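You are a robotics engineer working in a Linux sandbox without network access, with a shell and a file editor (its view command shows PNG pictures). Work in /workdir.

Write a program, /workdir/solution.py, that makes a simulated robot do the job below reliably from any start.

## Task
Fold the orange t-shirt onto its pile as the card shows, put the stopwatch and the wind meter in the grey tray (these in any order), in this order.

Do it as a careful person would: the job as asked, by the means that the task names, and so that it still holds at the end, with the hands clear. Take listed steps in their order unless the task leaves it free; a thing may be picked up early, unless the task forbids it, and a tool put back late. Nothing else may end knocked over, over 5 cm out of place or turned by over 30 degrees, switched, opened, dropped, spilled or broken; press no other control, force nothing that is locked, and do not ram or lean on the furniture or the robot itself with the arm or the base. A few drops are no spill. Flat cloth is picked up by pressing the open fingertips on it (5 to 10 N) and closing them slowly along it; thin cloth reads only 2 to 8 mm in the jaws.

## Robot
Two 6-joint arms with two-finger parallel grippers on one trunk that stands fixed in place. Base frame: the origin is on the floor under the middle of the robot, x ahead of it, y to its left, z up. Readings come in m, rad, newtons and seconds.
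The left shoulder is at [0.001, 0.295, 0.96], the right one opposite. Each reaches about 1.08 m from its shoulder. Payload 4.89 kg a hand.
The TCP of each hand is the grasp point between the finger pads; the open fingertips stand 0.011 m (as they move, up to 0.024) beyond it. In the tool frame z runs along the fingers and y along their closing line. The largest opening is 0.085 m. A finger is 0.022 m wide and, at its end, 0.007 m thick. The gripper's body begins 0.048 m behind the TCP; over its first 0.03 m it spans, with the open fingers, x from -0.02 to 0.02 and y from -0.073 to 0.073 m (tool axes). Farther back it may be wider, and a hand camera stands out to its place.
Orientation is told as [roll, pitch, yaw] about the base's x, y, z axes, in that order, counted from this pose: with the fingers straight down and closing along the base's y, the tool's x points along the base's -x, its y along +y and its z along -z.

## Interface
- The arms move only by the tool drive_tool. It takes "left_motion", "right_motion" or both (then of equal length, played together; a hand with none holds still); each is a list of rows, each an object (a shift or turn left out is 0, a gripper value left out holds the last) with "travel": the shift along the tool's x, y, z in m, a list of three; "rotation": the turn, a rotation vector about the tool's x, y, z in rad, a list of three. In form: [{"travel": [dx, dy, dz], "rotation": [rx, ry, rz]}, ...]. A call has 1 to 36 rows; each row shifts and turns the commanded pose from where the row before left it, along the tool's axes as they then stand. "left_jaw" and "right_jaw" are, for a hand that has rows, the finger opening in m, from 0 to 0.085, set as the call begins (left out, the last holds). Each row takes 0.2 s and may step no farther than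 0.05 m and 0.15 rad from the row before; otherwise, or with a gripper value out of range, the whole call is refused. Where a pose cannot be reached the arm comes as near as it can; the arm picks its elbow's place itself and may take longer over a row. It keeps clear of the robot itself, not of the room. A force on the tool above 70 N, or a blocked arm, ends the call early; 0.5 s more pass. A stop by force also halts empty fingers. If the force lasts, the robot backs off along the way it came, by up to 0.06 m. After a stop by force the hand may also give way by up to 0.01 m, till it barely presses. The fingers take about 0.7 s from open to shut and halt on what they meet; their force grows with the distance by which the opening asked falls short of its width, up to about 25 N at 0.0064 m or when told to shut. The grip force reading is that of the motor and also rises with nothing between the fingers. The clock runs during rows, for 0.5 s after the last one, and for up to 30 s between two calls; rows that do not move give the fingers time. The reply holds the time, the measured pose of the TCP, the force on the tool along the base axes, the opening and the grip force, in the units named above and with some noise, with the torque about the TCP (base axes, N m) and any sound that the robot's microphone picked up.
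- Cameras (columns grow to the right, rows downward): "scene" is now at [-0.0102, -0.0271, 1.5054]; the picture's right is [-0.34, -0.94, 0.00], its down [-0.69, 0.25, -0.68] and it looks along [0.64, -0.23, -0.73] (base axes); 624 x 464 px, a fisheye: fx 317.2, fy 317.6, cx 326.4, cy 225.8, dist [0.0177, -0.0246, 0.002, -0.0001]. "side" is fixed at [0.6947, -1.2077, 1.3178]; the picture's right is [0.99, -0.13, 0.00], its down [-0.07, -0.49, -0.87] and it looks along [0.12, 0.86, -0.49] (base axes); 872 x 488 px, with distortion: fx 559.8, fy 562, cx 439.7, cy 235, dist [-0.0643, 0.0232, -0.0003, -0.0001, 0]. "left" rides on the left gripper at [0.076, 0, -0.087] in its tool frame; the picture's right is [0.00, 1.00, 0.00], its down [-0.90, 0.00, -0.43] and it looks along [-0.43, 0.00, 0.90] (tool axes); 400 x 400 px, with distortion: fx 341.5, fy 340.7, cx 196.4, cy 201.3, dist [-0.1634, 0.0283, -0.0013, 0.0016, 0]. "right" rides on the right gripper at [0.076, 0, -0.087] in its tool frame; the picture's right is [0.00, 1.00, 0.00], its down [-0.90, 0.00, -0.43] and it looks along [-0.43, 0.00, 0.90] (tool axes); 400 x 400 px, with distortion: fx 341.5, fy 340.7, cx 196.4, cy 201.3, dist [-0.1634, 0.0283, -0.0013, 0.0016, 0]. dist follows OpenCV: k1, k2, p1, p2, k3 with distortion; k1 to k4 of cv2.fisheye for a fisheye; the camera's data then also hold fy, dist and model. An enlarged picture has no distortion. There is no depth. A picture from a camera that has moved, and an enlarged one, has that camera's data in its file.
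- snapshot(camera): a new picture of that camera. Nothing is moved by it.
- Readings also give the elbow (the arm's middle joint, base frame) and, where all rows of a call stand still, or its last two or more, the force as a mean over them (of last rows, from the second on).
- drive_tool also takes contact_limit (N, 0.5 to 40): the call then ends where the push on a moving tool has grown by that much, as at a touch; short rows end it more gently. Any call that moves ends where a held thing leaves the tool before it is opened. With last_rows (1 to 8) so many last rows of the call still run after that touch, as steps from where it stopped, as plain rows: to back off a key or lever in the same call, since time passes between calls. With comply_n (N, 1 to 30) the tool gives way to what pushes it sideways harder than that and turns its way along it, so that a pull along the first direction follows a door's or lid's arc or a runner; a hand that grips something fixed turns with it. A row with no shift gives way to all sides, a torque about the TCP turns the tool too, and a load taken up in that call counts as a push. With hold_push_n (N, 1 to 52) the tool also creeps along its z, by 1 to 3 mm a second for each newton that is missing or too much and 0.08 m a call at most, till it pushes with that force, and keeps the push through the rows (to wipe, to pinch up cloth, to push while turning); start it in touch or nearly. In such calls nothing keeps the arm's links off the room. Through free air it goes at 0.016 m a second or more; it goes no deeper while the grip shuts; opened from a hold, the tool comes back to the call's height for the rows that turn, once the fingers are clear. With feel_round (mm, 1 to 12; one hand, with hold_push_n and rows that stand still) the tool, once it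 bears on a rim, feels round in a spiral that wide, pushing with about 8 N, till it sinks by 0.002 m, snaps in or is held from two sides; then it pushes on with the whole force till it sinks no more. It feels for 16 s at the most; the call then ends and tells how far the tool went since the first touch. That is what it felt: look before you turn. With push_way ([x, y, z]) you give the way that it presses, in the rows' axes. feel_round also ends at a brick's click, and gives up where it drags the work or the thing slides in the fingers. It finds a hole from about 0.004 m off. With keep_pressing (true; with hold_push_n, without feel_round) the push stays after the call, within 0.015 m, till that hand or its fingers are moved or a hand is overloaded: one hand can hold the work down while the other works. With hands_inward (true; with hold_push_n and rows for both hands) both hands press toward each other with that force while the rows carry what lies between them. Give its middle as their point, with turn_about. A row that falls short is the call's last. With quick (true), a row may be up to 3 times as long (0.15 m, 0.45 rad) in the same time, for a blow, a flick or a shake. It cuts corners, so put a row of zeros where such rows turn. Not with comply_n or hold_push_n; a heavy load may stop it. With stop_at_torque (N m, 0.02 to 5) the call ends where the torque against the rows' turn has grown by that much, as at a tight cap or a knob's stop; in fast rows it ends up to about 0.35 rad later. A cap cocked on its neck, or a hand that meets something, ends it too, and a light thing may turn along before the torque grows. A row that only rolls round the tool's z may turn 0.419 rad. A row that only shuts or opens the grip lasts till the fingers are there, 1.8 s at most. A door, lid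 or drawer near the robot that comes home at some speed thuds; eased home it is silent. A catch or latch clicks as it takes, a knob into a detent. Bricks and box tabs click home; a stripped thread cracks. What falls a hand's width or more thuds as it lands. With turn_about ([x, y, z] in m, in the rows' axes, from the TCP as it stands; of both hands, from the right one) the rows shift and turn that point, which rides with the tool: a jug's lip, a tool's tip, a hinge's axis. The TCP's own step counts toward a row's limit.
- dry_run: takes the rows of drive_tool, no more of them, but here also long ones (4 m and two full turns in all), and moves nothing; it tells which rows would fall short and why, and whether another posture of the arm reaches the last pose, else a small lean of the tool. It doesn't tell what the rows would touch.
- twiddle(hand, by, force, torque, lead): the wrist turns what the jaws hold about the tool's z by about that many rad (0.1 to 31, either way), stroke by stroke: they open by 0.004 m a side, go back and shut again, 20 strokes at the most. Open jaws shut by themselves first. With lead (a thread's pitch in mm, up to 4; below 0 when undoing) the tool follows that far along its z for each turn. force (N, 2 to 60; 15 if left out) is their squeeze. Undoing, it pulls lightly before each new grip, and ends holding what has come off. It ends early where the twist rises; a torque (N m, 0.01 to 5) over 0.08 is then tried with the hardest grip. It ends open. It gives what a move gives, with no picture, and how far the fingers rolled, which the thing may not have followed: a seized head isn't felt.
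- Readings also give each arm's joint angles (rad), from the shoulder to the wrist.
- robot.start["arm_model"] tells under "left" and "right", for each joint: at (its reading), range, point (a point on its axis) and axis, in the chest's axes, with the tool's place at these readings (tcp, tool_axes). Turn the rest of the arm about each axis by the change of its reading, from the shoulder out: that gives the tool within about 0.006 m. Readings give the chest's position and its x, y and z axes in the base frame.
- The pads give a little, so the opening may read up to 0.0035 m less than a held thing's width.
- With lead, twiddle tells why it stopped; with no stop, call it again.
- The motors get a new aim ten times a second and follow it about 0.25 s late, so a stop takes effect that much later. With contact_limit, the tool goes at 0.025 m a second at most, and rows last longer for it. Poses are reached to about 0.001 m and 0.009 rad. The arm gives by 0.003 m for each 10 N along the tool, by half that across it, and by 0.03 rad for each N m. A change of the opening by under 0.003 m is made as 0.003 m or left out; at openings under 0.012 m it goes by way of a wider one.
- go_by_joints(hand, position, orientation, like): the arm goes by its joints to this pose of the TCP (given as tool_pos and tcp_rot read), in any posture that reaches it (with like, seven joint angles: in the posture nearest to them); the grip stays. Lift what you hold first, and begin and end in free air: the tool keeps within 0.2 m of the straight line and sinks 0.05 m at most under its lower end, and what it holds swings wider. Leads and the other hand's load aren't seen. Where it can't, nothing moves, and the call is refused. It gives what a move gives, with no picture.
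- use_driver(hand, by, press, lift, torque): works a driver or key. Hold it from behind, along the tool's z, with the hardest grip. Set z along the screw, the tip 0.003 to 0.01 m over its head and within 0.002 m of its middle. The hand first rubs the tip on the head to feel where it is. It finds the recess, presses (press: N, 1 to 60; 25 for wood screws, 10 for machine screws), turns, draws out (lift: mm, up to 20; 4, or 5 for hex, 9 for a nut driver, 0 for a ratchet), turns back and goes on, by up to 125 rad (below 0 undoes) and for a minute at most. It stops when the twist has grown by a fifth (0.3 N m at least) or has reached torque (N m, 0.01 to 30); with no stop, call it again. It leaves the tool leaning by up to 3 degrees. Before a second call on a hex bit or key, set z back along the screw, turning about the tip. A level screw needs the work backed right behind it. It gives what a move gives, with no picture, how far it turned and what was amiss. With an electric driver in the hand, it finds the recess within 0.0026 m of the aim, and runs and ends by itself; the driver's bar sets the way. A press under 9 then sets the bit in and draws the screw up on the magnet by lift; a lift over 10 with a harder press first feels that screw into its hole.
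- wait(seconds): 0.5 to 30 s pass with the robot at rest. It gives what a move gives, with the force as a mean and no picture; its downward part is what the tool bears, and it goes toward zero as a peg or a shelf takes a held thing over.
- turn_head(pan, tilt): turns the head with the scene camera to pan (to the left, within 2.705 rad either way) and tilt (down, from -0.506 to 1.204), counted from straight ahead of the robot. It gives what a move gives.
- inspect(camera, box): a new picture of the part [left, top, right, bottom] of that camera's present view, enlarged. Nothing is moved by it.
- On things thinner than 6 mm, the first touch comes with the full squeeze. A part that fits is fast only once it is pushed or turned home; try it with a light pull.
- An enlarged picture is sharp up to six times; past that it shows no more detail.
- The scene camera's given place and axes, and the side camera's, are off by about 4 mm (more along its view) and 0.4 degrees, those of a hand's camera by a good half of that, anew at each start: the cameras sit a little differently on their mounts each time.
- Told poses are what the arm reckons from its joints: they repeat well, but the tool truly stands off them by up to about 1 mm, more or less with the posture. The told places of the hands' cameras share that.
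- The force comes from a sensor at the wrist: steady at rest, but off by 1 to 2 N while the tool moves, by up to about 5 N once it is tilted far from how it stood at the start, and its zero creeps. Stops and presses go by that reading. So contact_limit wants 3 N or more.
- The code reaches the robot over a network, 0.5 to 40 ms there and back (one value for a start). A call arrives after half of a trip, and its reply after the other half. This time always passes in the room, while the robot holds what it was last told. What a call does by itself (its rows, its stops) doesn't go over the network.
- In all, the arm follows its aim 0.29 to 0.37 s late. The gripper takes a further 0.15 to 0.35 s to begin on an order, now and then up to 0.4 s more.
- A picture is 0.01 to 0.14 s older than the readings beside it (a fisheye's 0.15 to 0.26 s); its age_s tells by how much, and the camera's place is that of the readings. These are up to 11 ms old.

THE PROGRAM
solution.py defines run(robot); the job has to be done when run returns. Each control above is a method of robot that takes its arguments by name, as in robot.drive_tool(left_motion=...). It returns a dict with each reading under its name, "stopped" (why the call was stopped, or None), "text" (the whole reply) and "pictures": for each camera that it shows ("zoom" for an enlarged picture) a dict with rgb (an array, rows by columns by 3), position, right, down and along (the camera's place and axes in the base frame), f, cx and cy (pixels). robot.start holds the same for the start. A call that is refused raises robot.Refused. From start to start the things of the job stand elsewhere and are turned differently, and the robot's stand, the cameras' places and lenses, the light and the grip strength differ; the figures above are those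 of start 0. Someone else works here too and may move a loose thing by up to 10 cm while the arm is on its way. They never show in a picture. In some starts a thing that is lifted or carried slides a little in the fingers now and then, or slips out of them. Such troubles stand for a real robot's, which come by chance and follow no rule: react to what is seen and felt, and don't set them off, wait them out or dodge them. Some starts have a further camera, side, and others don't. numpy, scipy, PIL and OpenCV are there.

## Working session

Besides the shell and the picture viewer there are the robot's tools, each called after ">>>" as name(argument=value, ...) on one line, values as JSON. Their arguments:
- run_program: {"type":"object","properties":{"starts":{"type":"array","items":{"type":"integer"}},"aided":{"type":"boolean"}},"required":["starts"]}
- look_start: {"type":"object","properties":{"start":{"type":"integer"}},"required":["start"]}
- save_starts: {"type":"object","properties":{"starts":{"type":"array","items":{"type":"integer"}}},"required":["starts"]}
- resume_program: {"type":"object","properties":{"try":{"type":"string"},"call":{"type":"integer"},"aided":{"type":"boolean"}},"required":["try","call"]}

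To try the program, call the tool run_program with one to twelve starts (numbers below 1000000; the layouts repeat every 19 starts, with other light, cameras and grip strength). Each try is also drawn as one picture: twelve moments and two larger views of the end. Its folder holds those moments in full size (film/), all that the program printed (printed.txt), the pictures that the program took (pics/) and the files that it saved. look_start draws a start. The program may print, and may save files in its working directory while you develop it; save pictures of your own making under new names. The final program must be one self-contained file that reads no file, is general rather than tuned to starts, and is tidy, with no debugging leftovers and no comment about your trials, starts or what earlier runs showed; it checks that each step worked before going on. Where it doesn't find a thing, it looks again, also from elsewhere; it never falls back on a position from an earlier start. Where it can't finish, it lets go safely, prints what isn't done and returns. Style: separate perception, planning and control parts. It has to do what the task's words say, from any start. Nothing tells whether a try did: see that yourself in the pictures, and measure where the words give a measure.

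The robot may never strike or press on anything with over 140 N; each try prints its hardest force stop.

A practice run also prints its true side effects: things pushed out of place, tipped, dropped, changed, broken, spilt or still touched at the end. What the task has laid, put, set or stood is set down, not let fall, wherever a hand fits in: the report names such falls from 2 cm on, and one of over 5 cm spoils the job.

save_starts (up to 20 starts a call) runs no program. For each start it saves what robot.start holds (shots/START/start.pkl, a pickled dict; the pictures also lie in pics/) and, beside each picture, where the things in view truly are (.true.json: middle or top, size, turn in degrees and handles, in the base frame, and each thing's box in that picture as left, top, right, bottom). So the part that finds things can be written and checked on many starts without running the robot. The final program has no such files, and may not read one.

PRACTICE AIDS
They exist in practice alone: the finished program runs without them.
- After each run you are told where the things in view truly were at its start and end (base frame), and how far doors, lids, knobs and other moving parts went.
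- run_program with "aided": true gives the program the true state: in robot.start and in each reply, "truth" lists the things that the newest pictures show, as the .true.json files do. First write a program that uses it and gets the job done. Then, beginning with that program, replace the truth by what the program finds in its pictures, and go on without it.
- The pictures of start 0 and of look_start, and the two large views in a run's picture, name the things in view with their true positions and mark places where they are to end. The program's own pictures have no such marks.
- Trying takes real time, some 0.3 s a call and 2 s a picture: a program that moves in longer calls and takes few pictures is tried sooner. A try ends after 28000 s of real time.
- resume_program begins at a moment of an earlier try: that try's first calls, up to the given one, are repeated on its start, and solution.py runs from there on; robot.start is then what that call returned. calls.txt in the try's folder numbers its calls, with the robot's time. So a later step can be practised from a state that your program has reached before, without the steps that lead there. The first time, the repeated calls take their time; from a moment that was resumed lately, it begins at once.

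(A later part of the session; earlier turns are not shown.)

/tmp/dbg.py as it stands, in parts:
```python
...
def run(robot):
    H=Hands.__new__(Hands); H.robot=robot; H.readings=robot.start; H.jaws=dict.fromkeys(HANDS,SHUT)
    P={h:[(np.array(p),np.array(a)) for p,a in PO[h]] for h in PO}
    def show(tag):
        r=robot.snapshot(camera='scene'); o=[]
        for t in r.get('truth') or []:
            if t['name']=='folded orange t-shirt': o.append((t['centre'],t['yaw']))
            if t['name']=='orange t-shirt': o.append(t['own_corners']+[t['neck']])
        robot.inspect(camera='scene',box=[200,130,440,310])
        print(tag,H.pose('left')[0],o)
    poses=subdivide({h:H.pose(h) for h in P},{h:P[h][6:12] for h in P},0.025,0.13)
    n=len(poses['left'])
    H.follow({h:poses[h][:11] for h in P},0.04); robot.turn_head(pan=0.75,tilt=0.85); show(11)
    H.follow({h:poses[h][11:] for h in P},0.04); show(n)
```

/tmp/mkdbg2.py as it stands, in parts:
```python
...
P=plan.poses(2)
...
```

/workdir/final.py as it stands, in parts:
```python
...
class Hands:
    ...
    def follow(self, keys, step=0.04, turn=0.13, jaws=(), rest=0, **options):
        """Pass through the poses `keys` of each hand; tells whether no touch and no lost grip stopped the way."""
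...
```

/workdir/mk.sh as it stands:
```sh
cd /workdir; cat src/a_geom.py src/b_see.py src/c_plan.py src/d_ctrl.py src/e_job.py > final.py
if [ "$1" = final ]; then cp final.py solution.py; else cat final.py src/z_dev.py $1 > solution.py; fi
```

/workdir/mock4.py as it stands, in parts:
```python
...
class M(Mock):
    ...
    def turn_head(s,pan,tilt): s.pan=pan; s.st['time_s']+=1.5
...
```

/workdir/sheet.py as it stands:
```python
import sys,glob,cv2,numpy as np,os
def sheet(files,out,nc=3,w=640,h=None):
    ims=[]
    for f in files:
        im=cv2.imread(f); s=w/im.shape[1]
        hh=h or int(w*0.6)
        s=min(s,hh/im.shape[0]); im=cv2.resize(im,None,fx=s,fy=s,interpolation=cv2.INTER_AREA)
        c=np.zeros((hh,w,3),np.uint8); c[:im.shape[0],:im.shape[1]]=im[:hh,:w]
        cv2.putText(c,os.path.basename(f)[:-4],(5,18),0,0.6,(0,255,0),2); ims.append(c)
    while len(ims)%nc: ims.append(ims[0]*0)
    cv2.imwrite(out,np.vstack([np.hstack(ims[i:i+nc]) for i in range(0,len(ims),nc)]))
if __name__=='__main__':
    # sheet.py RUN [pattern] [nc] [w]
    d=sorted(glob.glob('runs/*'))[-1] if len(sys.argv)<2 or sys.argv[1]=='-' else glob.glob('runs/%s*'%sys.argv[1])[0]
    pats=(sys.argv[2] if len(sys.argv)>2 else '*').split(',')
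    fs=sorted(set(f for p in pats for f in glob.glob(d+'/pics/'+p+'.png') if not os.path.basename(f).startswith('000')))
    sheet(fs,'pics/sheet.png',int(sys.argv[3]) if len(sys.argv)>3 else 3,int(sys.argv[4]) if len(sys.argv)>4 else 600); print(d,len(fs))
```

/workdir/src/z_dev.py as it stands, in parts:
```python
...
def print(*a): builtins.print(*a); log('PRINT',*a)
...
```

>>> resume_program(try="028_start51", call=103, aided=true)

```text
start 51: the program ran to its end; ended at 324 s after 7 calls; force stops 0; side effects: club pile was pushed out of place; club tee is still touched; picture: runs/032_start51/film.png
truly, at the start (base frame, m): orange t-shirt middle [0.742, 0.487, 0.742], its own corners (two of the hem, then the upper outer ends) [[0.429, 0.433, 0.742], [0.687, 0.175, 0.743], [1.026, 0.383, 0.743], [0.637, 0.771, 0.743]], the middle of its top edge [0.9, 0.646, 0.742], 100% lying open; stopwatch middle [0.875, 0.29, 0.749], turned -65.0 degrees; grey tray top [0.398, 0.585, 0.744], turned -43.0 degrees; wind meter middle [0.992, 0.259, 0.749], turned 40.0 degrees; open day tray middle [0.398, 0.585, 0.752], turned -43.0 degrees; folded orange t-shirt middle [0.525, 0.846, 0.771], turned -44.0 degrees; folded orange t-shirt middle [0.528, 0.856, 0.75], turned -46.0 degrees
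truly, at the end (base frame, m): orange t-shirt middle [0.441, 0.558, 0.795], its own corners (two of the hem, then the upper outer ends) [[0.362, 0.606, 0.789], [0.427, 0.678, 0.787], [0.375, 0.613, 0.793], [0.383, 0.584, 0.789]], the middle of its top edge [0.354, 0.645, 0.783], 28% lying open; stopwatch middle [0.177, 0.991, 0.749], turned -74.0 degrees; grey tray top [0.05, 0.901, 0.744], turned -43.0 degrees; wind meter middle [0.082, 1.085, 0.749], turned 40.0 degrees; folded orange t-shirt middle [0.423, 0.566, 0.771], turned 43.0 degrees; folded orange t-shirt middle [0.415, 0.572, 0.75], turned 40.0 degrees
11 [0.4784 0.5906 0.9228] [[[0.363, 0.609, 0.784], [0.419, 0.68, 0.785], [0.368, 0.624, 0.784], [0.381, 0.59, 0.792], [0.351, 0.664, 0.782]], ([0.423, 0.566, 0.771], 43.0), ([0.415, 0.572, 0.75], 40.0)]
19 [0.5553 0.5122 0.8086] [[[0.362, 0.606, 0.788], [0.427, 0.678, 0.787], [0.375, 0.613, 0.793], [0.383, 0.584, 0.789], [0.354, 0.645, 0.783]], ([0.423, 0.566, 0.771], 43.0), ([0.415, 0.572, 0.75], 40.0)]
```

View /tmp/s.png

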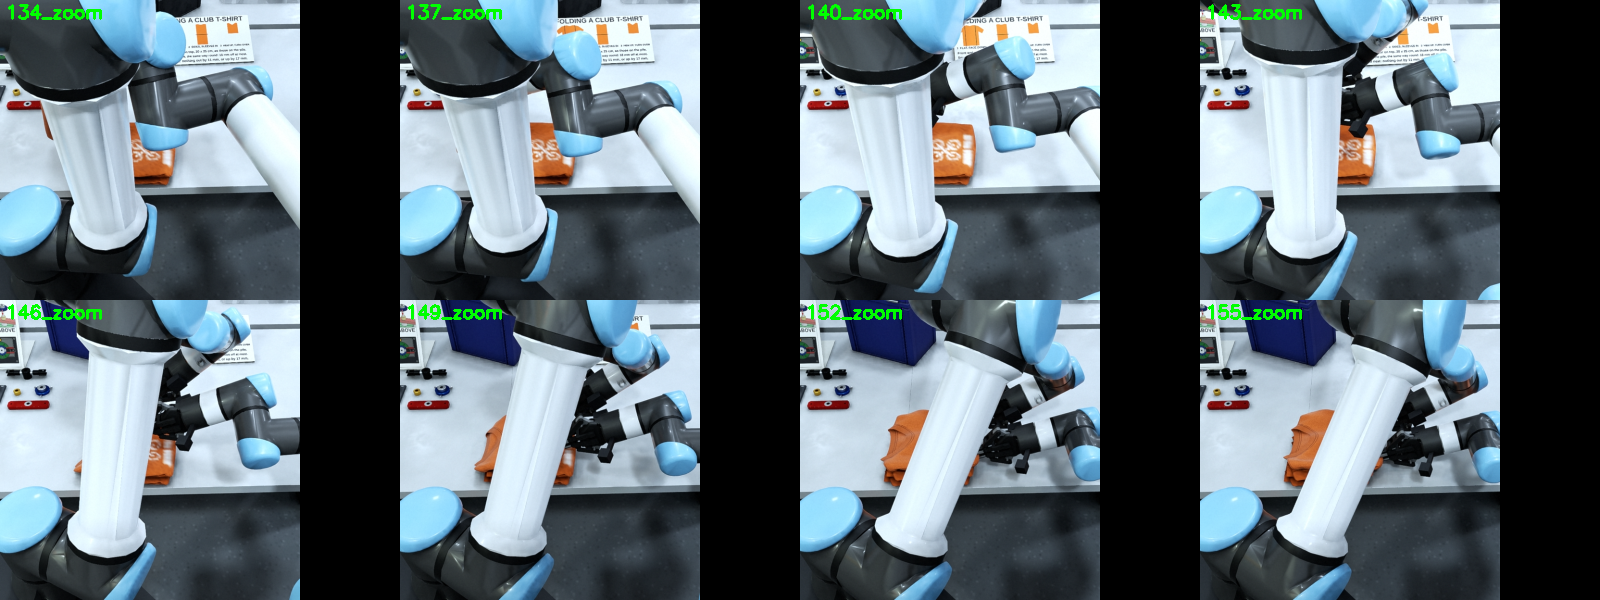

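```bash
cd /workdir && export OMP_NUM_THREADS=1 && python3 - <<'E'
s=open('/tmp/mkdbg.py').read()
a=s.index("    robot.turn_head"); b=s.index("''' %")
s=s[:a]+"""    H.follow({h:P[h][6:12] for h in P},0.025); robot.turn_head(pan=0.75,tilt=0.85); show(11)
"""+s[b:]
open('/tmp/mkdbg2.py','w').write(s)
E
python3 /tmp/mkdbg2.py >/dev/null && cat final.py /tmp/dbg.py > solution.py
```

```text
(no output)
```

>>> resume_program(try="028_start51", call=103, aided=true)

```text
start 51: the program ran to its end; ended at 323 s after 3 calls; force stops 0; side effects: club pile was pushed out of place; club tee is still touched; picture: runs/033_start51/film.png
truly, at the start (base frame, m): orange t-shirt middle [0.742, 0.487, 0.742], its own corners (two of the hem, then the upper outer ends) [[0.429, 0.433, 0.742], [0.687, 0.175, 0.743], [1.026, 0.383, 0.743], [0.637, 0.771, 0.743]], the middle of its top edge [0.9, 0.646, 0.742], 100% lying open; stopwatch middle [0.875, 0.29, 0.749], turned -65.0 degrees; grey tray top [0.398, 0.585, 0.744], turned -43.0 degrees; wind meter middle [0.992, 0.259, 0.749], turned 40.0 degrees; open day tray middle [0.398, 0.585, 0.752], turned -43.0 degrees; folded orange t-shirt middle [0.525, 0.846, 0.771], turned -44.0 degrees; folded orange t-shirt middle [0.528, 0.856, 0.75], turned -46.0 degrees
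truly, at the end (base frame, m): orange t-shirt middle [0.442, 0.558, 0.795], its own corners (two of the hem, then the upper outer ends) [[0.363, 0.607, 0.789], [0.426, 0.678, 0.786], [0.376, 0.612, 0.792], [0.387, 0.584, 0.789]], the middle of its top edge [0.353, 0.643, 0.783], 28% lying open; stopwatch middle [0.177, 0.991, 0.749], turned -74.0 degrees; grey tray top [0.05, 0.901, 0.744], turned -43.0 degrees; wind meter middle [0.082, 1.085, 0.749], turned 40.0 degrees; folded orange t-shirt middle [0.423, 0.566, 0.771], turned 43.0 degrees; folded orange t-shirt middle [0.415, 0.572, 0.75], turned 40.0 degrees
11 [0.5564 0.5132 0.8096] [[[0.363, 0.607, 0.789], [0.426, 0.678, 0.786], [0.376, 0.612, 0.792], [0.387, 0.584, 0.789], [0.353, 0.643, 0.783]], ([0.423, 0.566, 0.771], 43.0), ([0.415, 0.572, 0.75], 40.0)]
```

```bash
cd /workdir && sh mk.sh; for s in 49 27; do grep -h "^PUSH\|^push<\|^feel<push\|^rise<push" runs/028_start$s/log.txt | cut -c1-330; echo; done; python3 -c "
from sheet import sheet
import glob
fs=[glob.glob('runs/028_start%d/m_%02d_*'%k)[0] for k in ((49,26),(49,28),(49,30),(49,32),(27,23),(27,25),(27,27),(27,29),(30,23),(30,27),(32,23),(32,27))]
sheet(fs,'/tmp/s.png',4,380,380)"
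```

```text
PUSH  wall 0.0 off 0.085 to [0.795, 0.413, 39] slack -0.000
feel<push t=351.2 r=980 |l [0.497, 0.409, 0.756] F[0.0, -0.5, -0.3] op 0.0849 g 0 
push<push_pile t=364.1 r=1146 |l [0.302, 0.632, 0.758] F[0.1, -1.4, 0.1] op 0.0853 g 0 
push<push_pile t=365.6 r=1154 |l [0.299, 0.606, 0.851] F[-1.1, 0.3, -0.1] op 0.0849 g 0 
PUSH  wall -1.6 off 0.085 to [0.889, 0.223, 2] slack 0.066
feel<push t=379.4 r=1174 |l [0.216, 0.798, 0.756] F[-0.6, 0.4, 0.2] op 0.0849 g 0 
push<push_pile t=391.9 r=1426 |l [0.505, 0.807, 0.757] F[-1.5, 0.9, -0.4] op 0.0853 g 0 
push<push_pile t=393.4 r=1429 |l [0.487, 0.825, 0.852] F[-0.6, 0.6, -0.7] op 0.0849 g 0 
PUSH  wall 1.6 off 0.010 to [0.88, 0.399, -2] slack 0.066
feel<push t=409.0 r=1449 |l [0.667, 0.573, 0.756] F[0.0, -0.6, 0.5] op 0.0849 g 0 
push<push_pile t=415.5 r=1516 |l [0.564, 0.662, 0.758] F[-0.4, -0.6, -0.4] op 0.0853 g 0 [('stopped', "stopped in row 11 (left hand): the force on the tool changed by as much as was asked; the commanded pose now lies on the row's lin")]
rise<push t=416.8 r=1527 |l [0.564, 0.662, 0.848] F[0.3, -0.4, -0.6] op 0.0853 g 0 
PUSH  wall 1.6 off 0.046 to [0.868, 0.4, -2] slack 0.066
feel<push t=431.9 r=1551 |l [0.577, 0.622, 0.758] F[-0.2, -0.8, 0.3] op 0.0849 g 0 
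push<push_pile t=437.4 r=1597 |l [0.474, 0.683, 0.76] F[3.8, -3.0, 7.3] op 0.0859 g 0 
push<push_pile t=438.9 r=1606 |l [0.489, 0.667, 0.848] F[-0.2, -1.0, -0.6] op 0.0853 g 0 
PUSH  wall 0.0 off 0.007 to [0.969, 0.407, 0] slack -0.000
feel<push t=452.7 r=1623 |l [0.311, 0.677, 0.756] F[-0.2, 0.1, 0.5] op 0.0849 g 0 
push<push_pile t=458.9 r=1677 |l [0.39, 0.789, 0.757] F[-1.1, -1.6, 0.2] op 0.0853 g 0 
push<push_pile t=460.3 r=1681 |l [0.371, 0.771, 0.85] F[-1.1, -0.7, -0.2] op 0.0849 g 0 

PUSH  wall 0.0 off 0.085 to [0.783, 0.434, 41] slack -0.000
feel<push t=343.5 r=1034 |l [0.473, 0.429, 0.755] F[0.4, 0.0, 0.4] op 0.0853 g 0 
push<push_pile t=355.8 r=1259 |l [0.283, 0.639, 0.757] F[0.2, -0.8, 0.2] op 0.0848 g 0 
push<push_pile t=358.1 r=1268 |l [0.282, 0.614, 0.85] F[0.0, -0.6, -0.2] op 0.0848 g 0 
PUSH  wall -1.6 off 0.085 to [0.898, 0.225, 0] slack 0.064
feel<push t=372.4 r=1289 |l [0.182, 0.789, 0.756] F[0.1, 0.0, -0.3] op 0.0848 g 0 
push<push_pile t=386.7 r=1525 |l [0.51, 0.819, 0.756] F[-0.7, 1.2, 0.2] op 0.0853 g 1 
push<push_pile t=388.2 r=1529 |l [0.492, 0.838, 0.851] F[0.1, 0.2, -0.7] op 0.0853 g 0 
PUSH  wall 1.6 off -0.003 to [0.899, 0.403, -1] slack 0.066
feel<push t=403.6 r=1548 |l [0.67, 0.587, 0.755] F[0.3, -0.4, 0.2] op 0.0848 g 0 
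push<push_pile t=411.1 r=1623 |l [0.562, 0.706, 0.757] F[0.1, 0.0, 0.8] op 0.0848 g 0 [('stopped', "stopped in row 13 (left hand): the force on the tool changed by as much as was asked; the commanded pose now lies on the row's lin")]
rise<push t=412.3 r=1634 |l [0.561, 0.705, 0.846] F[0.0, -0.3, -0.5] op 0.0848 g 0 
PUSH  wall 1.6 off 0.029 to [0.9, 0.4, -2] slack 0.066
feel<push t=427.3 r=1660 |l [0.578, 0.664, 0.756] F[0.3, -0.2, 0.6] op 0.0848 g 0 
push<push_pile t=431.6 r=1705 |l [0.505, 0.72, 0.757] F[2.9, -2.2, 4.6] op 0.0857 g 2 
push<push_pile t=433.1 r=1720 |l [0.522, 0.702, 0.849] F[0.1, -0.1, -0.4] op 0.0848 g 0 
PUSH  wall 0.0 off -0.001 to [0.971, 0.396, -1] slack 0.037
feel<push t=446.6 r=1738 |l [0.336, 0.704, 0.757] F[0.5, -0.1, 0.4] op 0.0848 g 0 
push<push_pile t=451.3 r=1806 |l [0.4, 0.781, 0.756] F[-1.5, -1.5, 2.1] op 0.0853 g 1 
push<push_pile t=452.7 r=1811 |l [0.382, 0.764, 0.851] F[0.1, 0.4, -0.8] op 0.0853 g 0 
```

View /tmp/s.png

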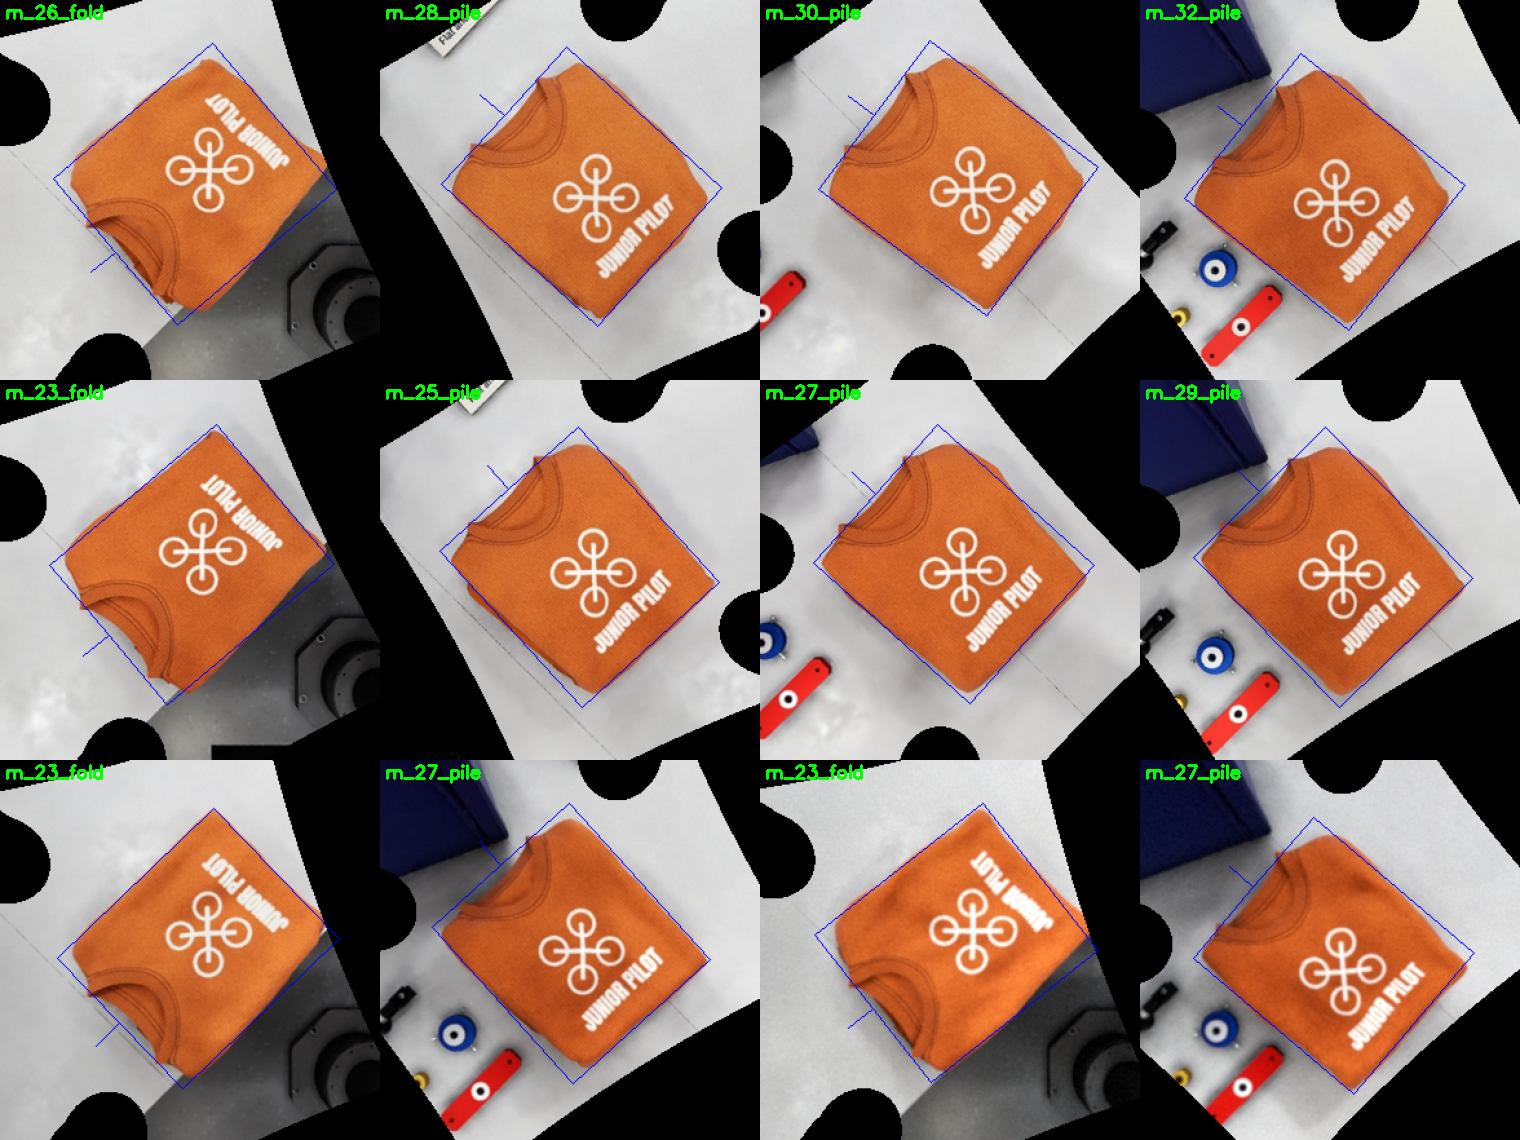

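```bash
cd /workdir && python3 - <<'E'
import glob,re,ast,numpy as np
for f in sorted(glob.glob('runs/0[12]*_start*/log.txt')):
    L=open(f).read().splitlines(); last=None
    for i,l in enumerate(L):
        m=re.match(r'FOUND pile (\[.*?\])',l)
        if m:
            t=re.search(r'low (\[.*?\])',l); last=t[1] if t else m[1]
        if l.startswith('push<push_pile') and L[i-1].startswith('feel<push'):
            P=[x for x in L[:i] if x.startswith('PUSH')]
            F=ast.literal_eval(re.search(r'F(\[.*?\])',l)[1]); st='stopped' in l
            nx=[x for x in L[i:] if re.match(r'FOUND pile \[',x)]
            t=nx and (re.search(r'low (\[.*?\])',nx[0]) or re.match(r'FOUND pile (\[.*?\])',nx[0]))
            if st or np.linalg.norm(F)>3.5: print(f[5:-8],P[-1][6:50] if P else '','| from',last,'end',t and t[1],F,'STOP' if st else '')
E
grep -l "^push<push_pile" runs/*/log.txt | wc -l; grep -h -B1 "^push<push_pile" runs/*/log.txt | grep -c "^feel<push"
```

```text
023_start0 wall 0.0 off -0.009 to [0.962, 0.406, 1] sla | from [0.793, 0.413, -3] end [0.835, 0.411, -2] [0.3, 0.9, -0.4] STOP
023_start7 wall 0.0 off -0.000 to [0.96, 0.407, 0] slac | from [0.86, 0.409, 0] end [0.959, 0.415, 0] [-2.7, 0.0, 3.3] 
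023_start8 wall 1.6 off -0.065 to [0.977, 0.424, 0] sla | from [0.964, 0.4, -1] end [0.969, 0.422, 3] [2.6, -4.4, 6.8] 
027_start24 wall 0.0 off -0.000 to [0.967, 0.409, 0] sla | from [0.8, 0.413, 0] end [0.967, 0.42, 0] [-2.4, -0.4, 3.3] 
027_start31 wall 0.0 off -0.002 to [0.966, 0.417, 1] sla | from [0.8, 0.414, -2] end [0.886, 0.423, -1] [1.3, 0.4, 0.1] STOP
027_start33 wall 0.0 off -0.007 to [0.966, 0.412, 2] sla | from [0.797, 0.409, -1] end [0.881, 0.413, 0] [0.1, 0.3, 1.0] STOP
027_start46 wall 1.6 off 0.065 to [0.697, 0.489, 45] sla | from [0.781, 0.426, 60] end [0.692, 0.475, 47] [3.3, 0.5, 4.7] 
027_start49 wall 1.6 off 0.065 to [0.705, 0.494, 43] sla | from [0.787, 0.424, 56] end [0.695, 0.476, 45] [4.5, -0.1, 6.8] 
028_start27 wall 1.6 off -0.003 to [0.899, 0.403, -1] sl | from [0.892, 0.229, 0] end [0.901, 0.351, 3] [0.1, 0.0, 0.8] STOP
028_start27 wall 1.6 off 0.029 to [0.9, 0.4, -2] slack 0 | from [0.901, 0.351, 3] end [0.896, 0.396, 2] [2.9, -2.2, 4.6] 
028_start49 wall 1.6 off 0.010 to [0.88, 0.399, -2] slac | from [0.884, 0.23, 0] end [0.874, 0.327, 3] [-0.4, -0.6, -0.4] STOP
028_start49 wall 1.6 off 0.046 to [0.868, 0.4, -2] slack | from [0.874, 0.327, 3] end [0.859, 0.389, -3] [3.8, -3.0, 7.3] 
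25
54
```

```bash
cd /workdir && ls runs/030_start51/pics | tail -8; grep -l "^GONE True" runs/*/log.txt; grep -l "^TRUE\|^FOLD" runs/*/log.txt | wc -l;  python3 -c "
from sheet import sheet
import glob
fs=sorted(glob.glob('runs/030_start51/pics/*.png'))[-3:]
sheet(fs,'/tmp/s.png',3,520,520)"
```

```text
135_scene.json
135_scene.png
136_left.json
136_left.png
137_right.json
137_right.png
runs/027_start44/log.txt
runs/028_start30/log.txt
40
```

View /tmp/s.png

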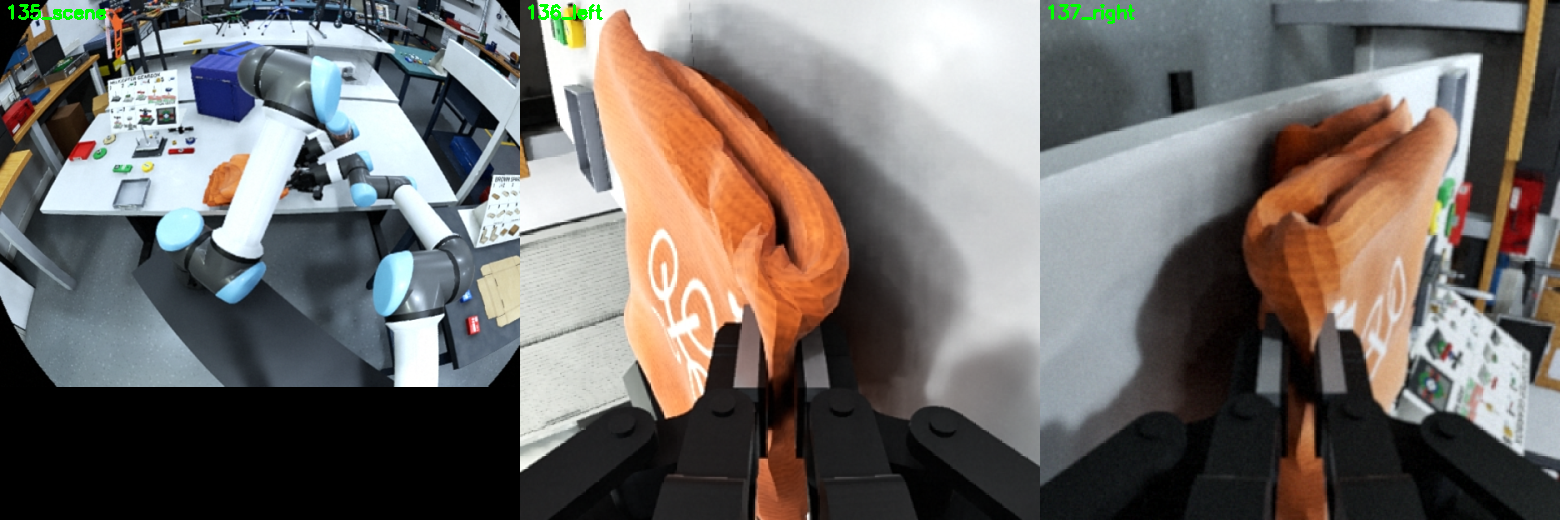

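```bash
cd /workdir && python3 - <<'E'
import glob,re,ast,numpy as np
n=0
for f in sorted(glob.glob('runs/0[12]*_start*/log.txt')):
    L=open(f).read().splitlines(); last={}; t=0; n+=1
    for i,l in enumerate(L):
        m=re.search(r' t=([\d.]+)',l)
        if m: t=float(m[1])
        m=re.match(r'FOUND ([a-z -]+) (\[.*?\])',l)
        if m:
            p=np.array(ast.literal_eval(m[2]),float); k=m[1]
            if k in last and np.linalg.norm(p[:2]-last[k][0][:2])>0.022:
                between=L[last[k][1]:i]
                acts=[x for x in between if re.match(r'(set_jaws<take|slide<|push<|lay_cloth)',x)]
                if not acts or (k=='pile' and not any(re.match('slide|push',x) for x in acts)) or (k=='t-shirt'): print(f[5:-8],k,last[k][0].tolist(),'->',p.tolist(),'t %.0f..%.0f'%(last[k][2],t))
            last[k]=(p,i,t)
print(n)
E
for r in 027_start44 028_start30; do grep -B6 -A8 "^GONE True" runs/$r/log.txt | cut -c1-150 | grep -v "^plan"; grep "^FOUND tray" runs/$r/log.txt | cut -c1-60; echo; done
```

```text
023_start0 pile [0.861, 0.412, -2.0] -> [0.835, 0.411, -2.0] t 262..266
024_start0 pile [0.961, 0.41, 1.0] -> [0.816, 0.404, 1.0] t 37..117
024_start0 pile [0.816, 0.404, 1.0] -> [0.954, 0.411, 1.0] t 117..132
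024_start0 pile [0.954, 0.411, 1.0] -> [0.81, 0.407, -3.0] t 132..152
024_start0 pile [0.81, 0.407, -3.0] -> [0.944, 0.41, 3.0] t 152..172
024_start0 pile [0.944, 0.41, 3.0] -> [0.818, 0.406, -1.0] t 172..188
024_start0 pile [0.818, 0.406, -1.0] -> [0.943, 0.412, 4.0] t 188..202
024_start0 pile [0.943, 0.412, 4.0] -> [0.812, 0.407, -1.0] t 202..217
024_start0 pile [0.812, 0.407, -1.0] -> [0.955, 0.41, 4.0] t 217..232
024_start0 pile [0.955, 0.41, 4.0] -> [0.811, 0.405, 1.0] t 232..246
024_start0 pile [0.811, 0.405, 1.0] -> [0.954, 0.411, 1.0] t 246..262
024_start10 pile [0.958, 0.413, 2.0] -> [0.814, 0.406, 0.0] t 34..137
024_start10 pile [0.814, 0.406, 0.0] -> [0.95, 0.411, 2.0] t 137..153
024_start10 pile [0.95, 0.411, 2.0] -> [0.807, 0.408, 2.0] t 153..172
024_start10 pile [0.807, 0.408, 2.0] -> [0.94, 0.412, 2.0] t 172..191
024_start10 pile [0.94, 0.412, 2.0] -> [0.812, 0.406, 2.0] t 191..204
024_start10 pile [0.812, 0.406, 2.0] -> [0.898, 0.411, 0.0] t 204..219
024_start10 pile [0.898, 0.412, 0.0] -> [0.804, 0.406, 4.0] t 222..237
024_start10 pile [0.804, 0.406, 4.0] -> [0.954, 0.413, 1.0] t 237..252
024_start10 pile [0.954, 0.413, 1.0] -> [0.806, 0.406, 3.0] t 252..266
024_start10 pile [0.806, 0.406, 3.0] -> [0.95, 0.414, 0.0] t 266..280
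024_start12 pile [0.958, 0.411, 1.0] -> [0.814, 0.404, -1.0] t 35..117
024_start12 pile [0.814, 0.404, -1.0] -> [0.952, 0.412, 2.0] t 117..132
024_start12 pile [0.952, 0.412, 2.0] -> [0.807, 0.409, 0.0] t 132..151
024_start12 pile [0.807, 0.409, 0.0] -> [0.938, 0.41, 1.0] t 151..172
024_start12 pile [0.938, 0.41, 1.0] -> [0.815, 0.407, -1.0] t 172..186
024_start12 pile [0.815, 0.407, -1.0] -> [0.949, 0.412, 3.0] t 186..200
024_start12 pile [0.949, 0.412, 3.0] -> [0.808, 0.406, 0.0] t 200..216
024_start12 pile [0.808, 0.406, 0.0] -> [0.952, 0.411, 2.0] t 216..231
024_start12 pile [0.952, 0.411, 2.0] -> [0.807, 0.407, -1.0] t 231..246
024_start12 pile [0.807, 0.407, -1.0] -> [0.951, 0.412, 3.0] t 246..262
024_start26 pile [0.971, 0.415, 1.0] -> [0.822, 0.401, -2.0] t 34..112
024_start26 pile [0.822, 0.401, -2.0] -> [0.964, 0.416, 4.0] t 112..125
024_start26 pile [0.964, 0.416, 4.0] -> [0.822, 0.41, -2.0] t 125..143
024_start26 pile [0.822, 0.41, -2.0] -> [0.96, 0.416, 4.0] t 143..162
024_start26 pile [0.96, 0.416, 4.0] -> [0.821, 0.411, 2.0] t 162..176
024_start26 pile [0.821, 0.411, 2.0] -> [0.896, 0.411, 5.0] t 176..189
024_start26 pile [0.897, 0.411, 3.0] -> [0.818, 0.41, 2.0] t 192..205
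024_start26 pile [0.818, 0.41, 2.0] -> [0.965, 0.414, 2.0] t 205..219
024_start26 pile [0.965, 0.414, 2.0] -> [0.822, 0.409, 2.0] t 219..233
024_start26 pile [0.822, 0.409, 2.0] -> [0.965, 0.415, 1.0] t 233..246
024_start5 pile [0.956, 0.409, 1.0] -> [0.813, 0.399, -2.0] t 36..116
024_start5 pile [0.813, 0.399, -2.0] -> [0.953, 0.411, 3.0] t 116..130
024_start5 pile [0.953, 0.411, 3.0] -> [0.809, 0.409, -1.0] t 130..150
024_start5 pile [0.809, 0.409, -1.0] -> [0.946, 0.407, 2.0] t 150..168
024_start5 pile [0.946, 0.407, 2.0] -> [0.81, 0.405, -1.0] t 168..182
024_start5 pile [0.81, 0.405, -1.0] -> [0.939, 0.41, 5.0] t 182..197
024_start5 pile [0.939, 0.41, 5.0] -> [0.806, 0.405, -2.0] t 197..212
024_start5 pile [0.806, 0.405, -2.0] -> [0.951, 0.411, 3.0] t 212..226
024_start5 pile [0.951, 0.411, 3.0] -> [0.804, 0.404, 0.0] t 226..240
024_start5 pile [0.804, 0.404, 0.0] -> [0.95, 0.41, 2.0] t 240..255
024_start7 pile [0.956, 0.407, 0.0] -> [0.814, 0.404, -1.0] t 33..113
024_start7 pile [0.814, 0.404, -1.0] -> [0.949, 0.408, 3.0] t 113..126
024_start7 pile [0.949, 0.408, 3.0] -> [0.806, 0.406, -2.0] t 126..145
024_start7 pile [0.806, 0.406, -2.0] -> [0.942, 0.409, 0.0] t 145..164
024_start7 pile [0.942, 0.409, 0.0] -> [0.82, 0.406, -2.0] t 164..178
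024_start7 pile [0.82, 0.406, -2.0] -> [0.875, 0.407, 0.0] t 178..192
024_start7 pile [0.872, 0.407, 0.0] -> [0.808, 0.404, -1.0] t 195..209
024_start7 pile [0.808, 0.404, -1.0] -> [0.948, 0.407, 2.0] t 209..223
024_start7 pile [0.948, 0.407, 2.0] -> [0.808, 0.405, -3.0] t 223..236
024_start7 pile [0.808, 0.405, -3.0] -> [0.948, 0.407, 2.0] t 236..251
125
travel<approach t=391.1 r=2255 |l [0.212, 0.812, 1.16] F[0.0, 0.2, -0.5] op 0.0848 g 0 |r [0.818, -0.604, 0.872] F[0.1, 1.0, -0.6] op 0.0848 g 0 
FOUND stopwatch [0.818, -0.27, 32] err [-3. -6.] -4 m_29
take<carry t=392.4 r=2257 |r [0.819, -0.603, 0.793] F[0.3, 0.9, 0.6] op 0.0808 g 0 
feel<take t=394.5 r=2260 |r [0.818, -0.604, 0.761] F[0.2, -0.2, 0.3] op 0.0808 g 0 
set_jaws<take t=396.9 r=2265 |r [0.818, -0.604, 0.761] F[-0.1, 0.0, 0.3] op 0.0531 g 32 
carry<bring t=403.2 r=2276 |r [0.71, -0.029, 0.797] F[0.3, -0.3, -0.9] op 0.0531 g 32 
GONE True cells 1916 [0.19 0.3  0.5  0.69] true 0.003 m_30
carry<bring t=409.5 r=2290 |r [0.82, -0.604, 0.778] F[-0.4, 0.3, -0.9] op 0.0528 g 31 
feel<carry t=410.9 r=2293 |r [0.82, -0.603, 0.769] F[-0.1, -0.1, 1.4] op 0.0528 g 32 [('stopped', "stopped in row 5 (right hand): the force on the too
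feel<carry t=412.1 r=2295 |r [0.821, -0.603, 0.768] F[0.1, 0.4, 1.1] op 0.0528 g 31 [('stopped', "stopped in row 3 (right hand): the force on the tool
set_jaws<release t=413.4 r=2297 |r [0.82, -0.603, 0.768] F[-0.1, 0.0, 0.2] op 0.0621 g 0 
release<carry t=414.5 r=2300 |r [0.821, -0.603, 0.828] F[-0.1, 0.1, -0.3] op 0.0621 g 0 
travel<picture_of t=419.9 r=2306 |l [0.212, 0.812, 1.16] F[0.6, -0.1, -0.6] op 0.0848 g 0 |r [0.709, 0.043, 1.013] F[-0.6, 0.0, -0.7] op 0.0848 g 0 
FOUND tray [0.715, 0.332, 2] err [ 3. -4.] 0 m_31
travel<picture_of t=427.1 r=2319 |l [0.212, 0.812, 1.16] F[0.2, 0.0, -0.4] op 0.0848 g 0 |r [0.712, 0.069, 0.955] F[-0.4, 0.2, 0.1] op 0.0848 g 0 
FOUND tray [0.713, 0.335, 2] err [0. 2.] 0 m_05
FOUND tray [0.711, 0.335, 2] err [-2.  2.] 0 m_08
FOUND tray [0.716, 0.762, 2] err [ 1. -2.] 0 m_09
FOUND tray [0.709, 0.793, 2] err [-3. -1.] 0 m_10
FOUND tray [0.713, 0.792, 2] err [ 1. -2.] 0 m_18
FOUND tray [0.711, 0.334, 2] err [-1. -2.] 0 m_19
FOUND tray [0.715, 0.332, 2] err [ 3. -4.] 0 m_20
FOUND tray [0.709, 0.336, 2] err [-3.  0.] 0 m_25
FOUND tray [0.715, 0.332, 2] err [ 3. -4.] 0 m_31
FOUND tray [0.716, 0.333, 2] err [ 4. -3.] 0 m_36

travel<approach t=480.7 r=1730 |l [0.011, 1.141, 0.875] F[-0.2, 0.5, -0.9] op 0.0853 g 0 |r [0.213, -0.811, 1.16] F[0.6, -0.6, -0.7] op 0.0853 g 0 
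FOUND wind meter [0.818, 0.928, 88] err [ 3. -2.] 1 m_32
take<carry t=482.0 r=1733 |l [0.011, 1.14, 0.795] F[-0.5, -0.6, -0.6] op 0.0660 g 0 
feel<take t=484.0 r=1736 |l [0.01, 1.141, 0.764] F[-0.3, -0.6, -1.0] op 0.0660 g 0 
set_jaws<take t=486.2 r=1739 |l [0.01, 1.141, 0.764] F[-0.8, -0.7, -0.2] op 0.0400 g 39 
carry<bring t=492.9 r=1750 |l [0.371, 0.6, 0.8] F[-0.5, 0.3, -1.7] op 0.0400 g 39 
GONE True cells 1568 [0.07 0.32 0.37 0.79] true 0.002 m_33
carry<bring t=499.4 r=1761 |l [0.014, 1.142, 0.795] F[0.2, -0.4, -1.6] op 0.0400 g 40 
feel<carry t=501.6 r=1764 |l [0.014, 1.143, 0.765] F[-0.1, -1.2, 0.0] op 0.0400 g 40 [('stopped', "stopped in row 8 (left hand): the force on the tool
feel<carry t=502.6 r=1766 |l [0.014, 1.143, 0.765] F[-0.2, -1.3, 0.5] op 0.0400 g 39 [('stopped', "stopped in row 3 (left hand): the force on the tool
set_jaws<release t=503.8 r=1768 |l [0.014, 1.143, 0.764] F[-0.5, -0.9, -0.8] op 0.0460 g 0 
release<carry t=504.9 r=1769 |l [0.014, 1.143, 0.823] F[-0.8, 0.0, -1.3] op 0.0460 g 0 
travel<picture_of t=509.3 r=1774 |l [0.347, 0.663, 1.013] F[-0.5, -0.8, -1.0] op 0.0848 g 0 |r [0.212, -0.811, 1.16] F[0.9, -0.6, -0.6] op 0.0853 g 0 
FOUND tray [0.687, 0.323, 0] err [2. 1.] 0 m_34
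travel<picture_of t=518.0 r=1788 |l [-0.019, 1.172, 0.955] F[-0.2, -0.8, -1.5] op 0.0848 g 0 |r [0.212, -0.811, 1.16] F[0.7, -0.4, -1.0] op 0.0853 g 0
FOUND tray [0.685, 0.324, 0] err [2. 0.] 0 m_05
FOUND tray [0.686, 0.323, 0] err [3. 0.] 0 m_08
FOUND tray [0.69, 0.786, 1] err [ 2. -1.] 1 m_09
FOUND tray [0.69, 0.786, 0] err [ 2. -1.] 0 m_28
FOUND tray [0.687, 0.323, 0] err [2. 1.] 0 m_29
FOUND tray [0.687, 0.323, 0] err [2. 1.] 0 m_30
FOUND tray [0.687, 0.323, 0] err [2. 1.] 0 m_34
FOUND tray [0.687, 0.323, 0] err [2. 1.] 0 m_38
FOUND tray [0.687, 0.324, 0] err [1. 1.] 0 m_43
```

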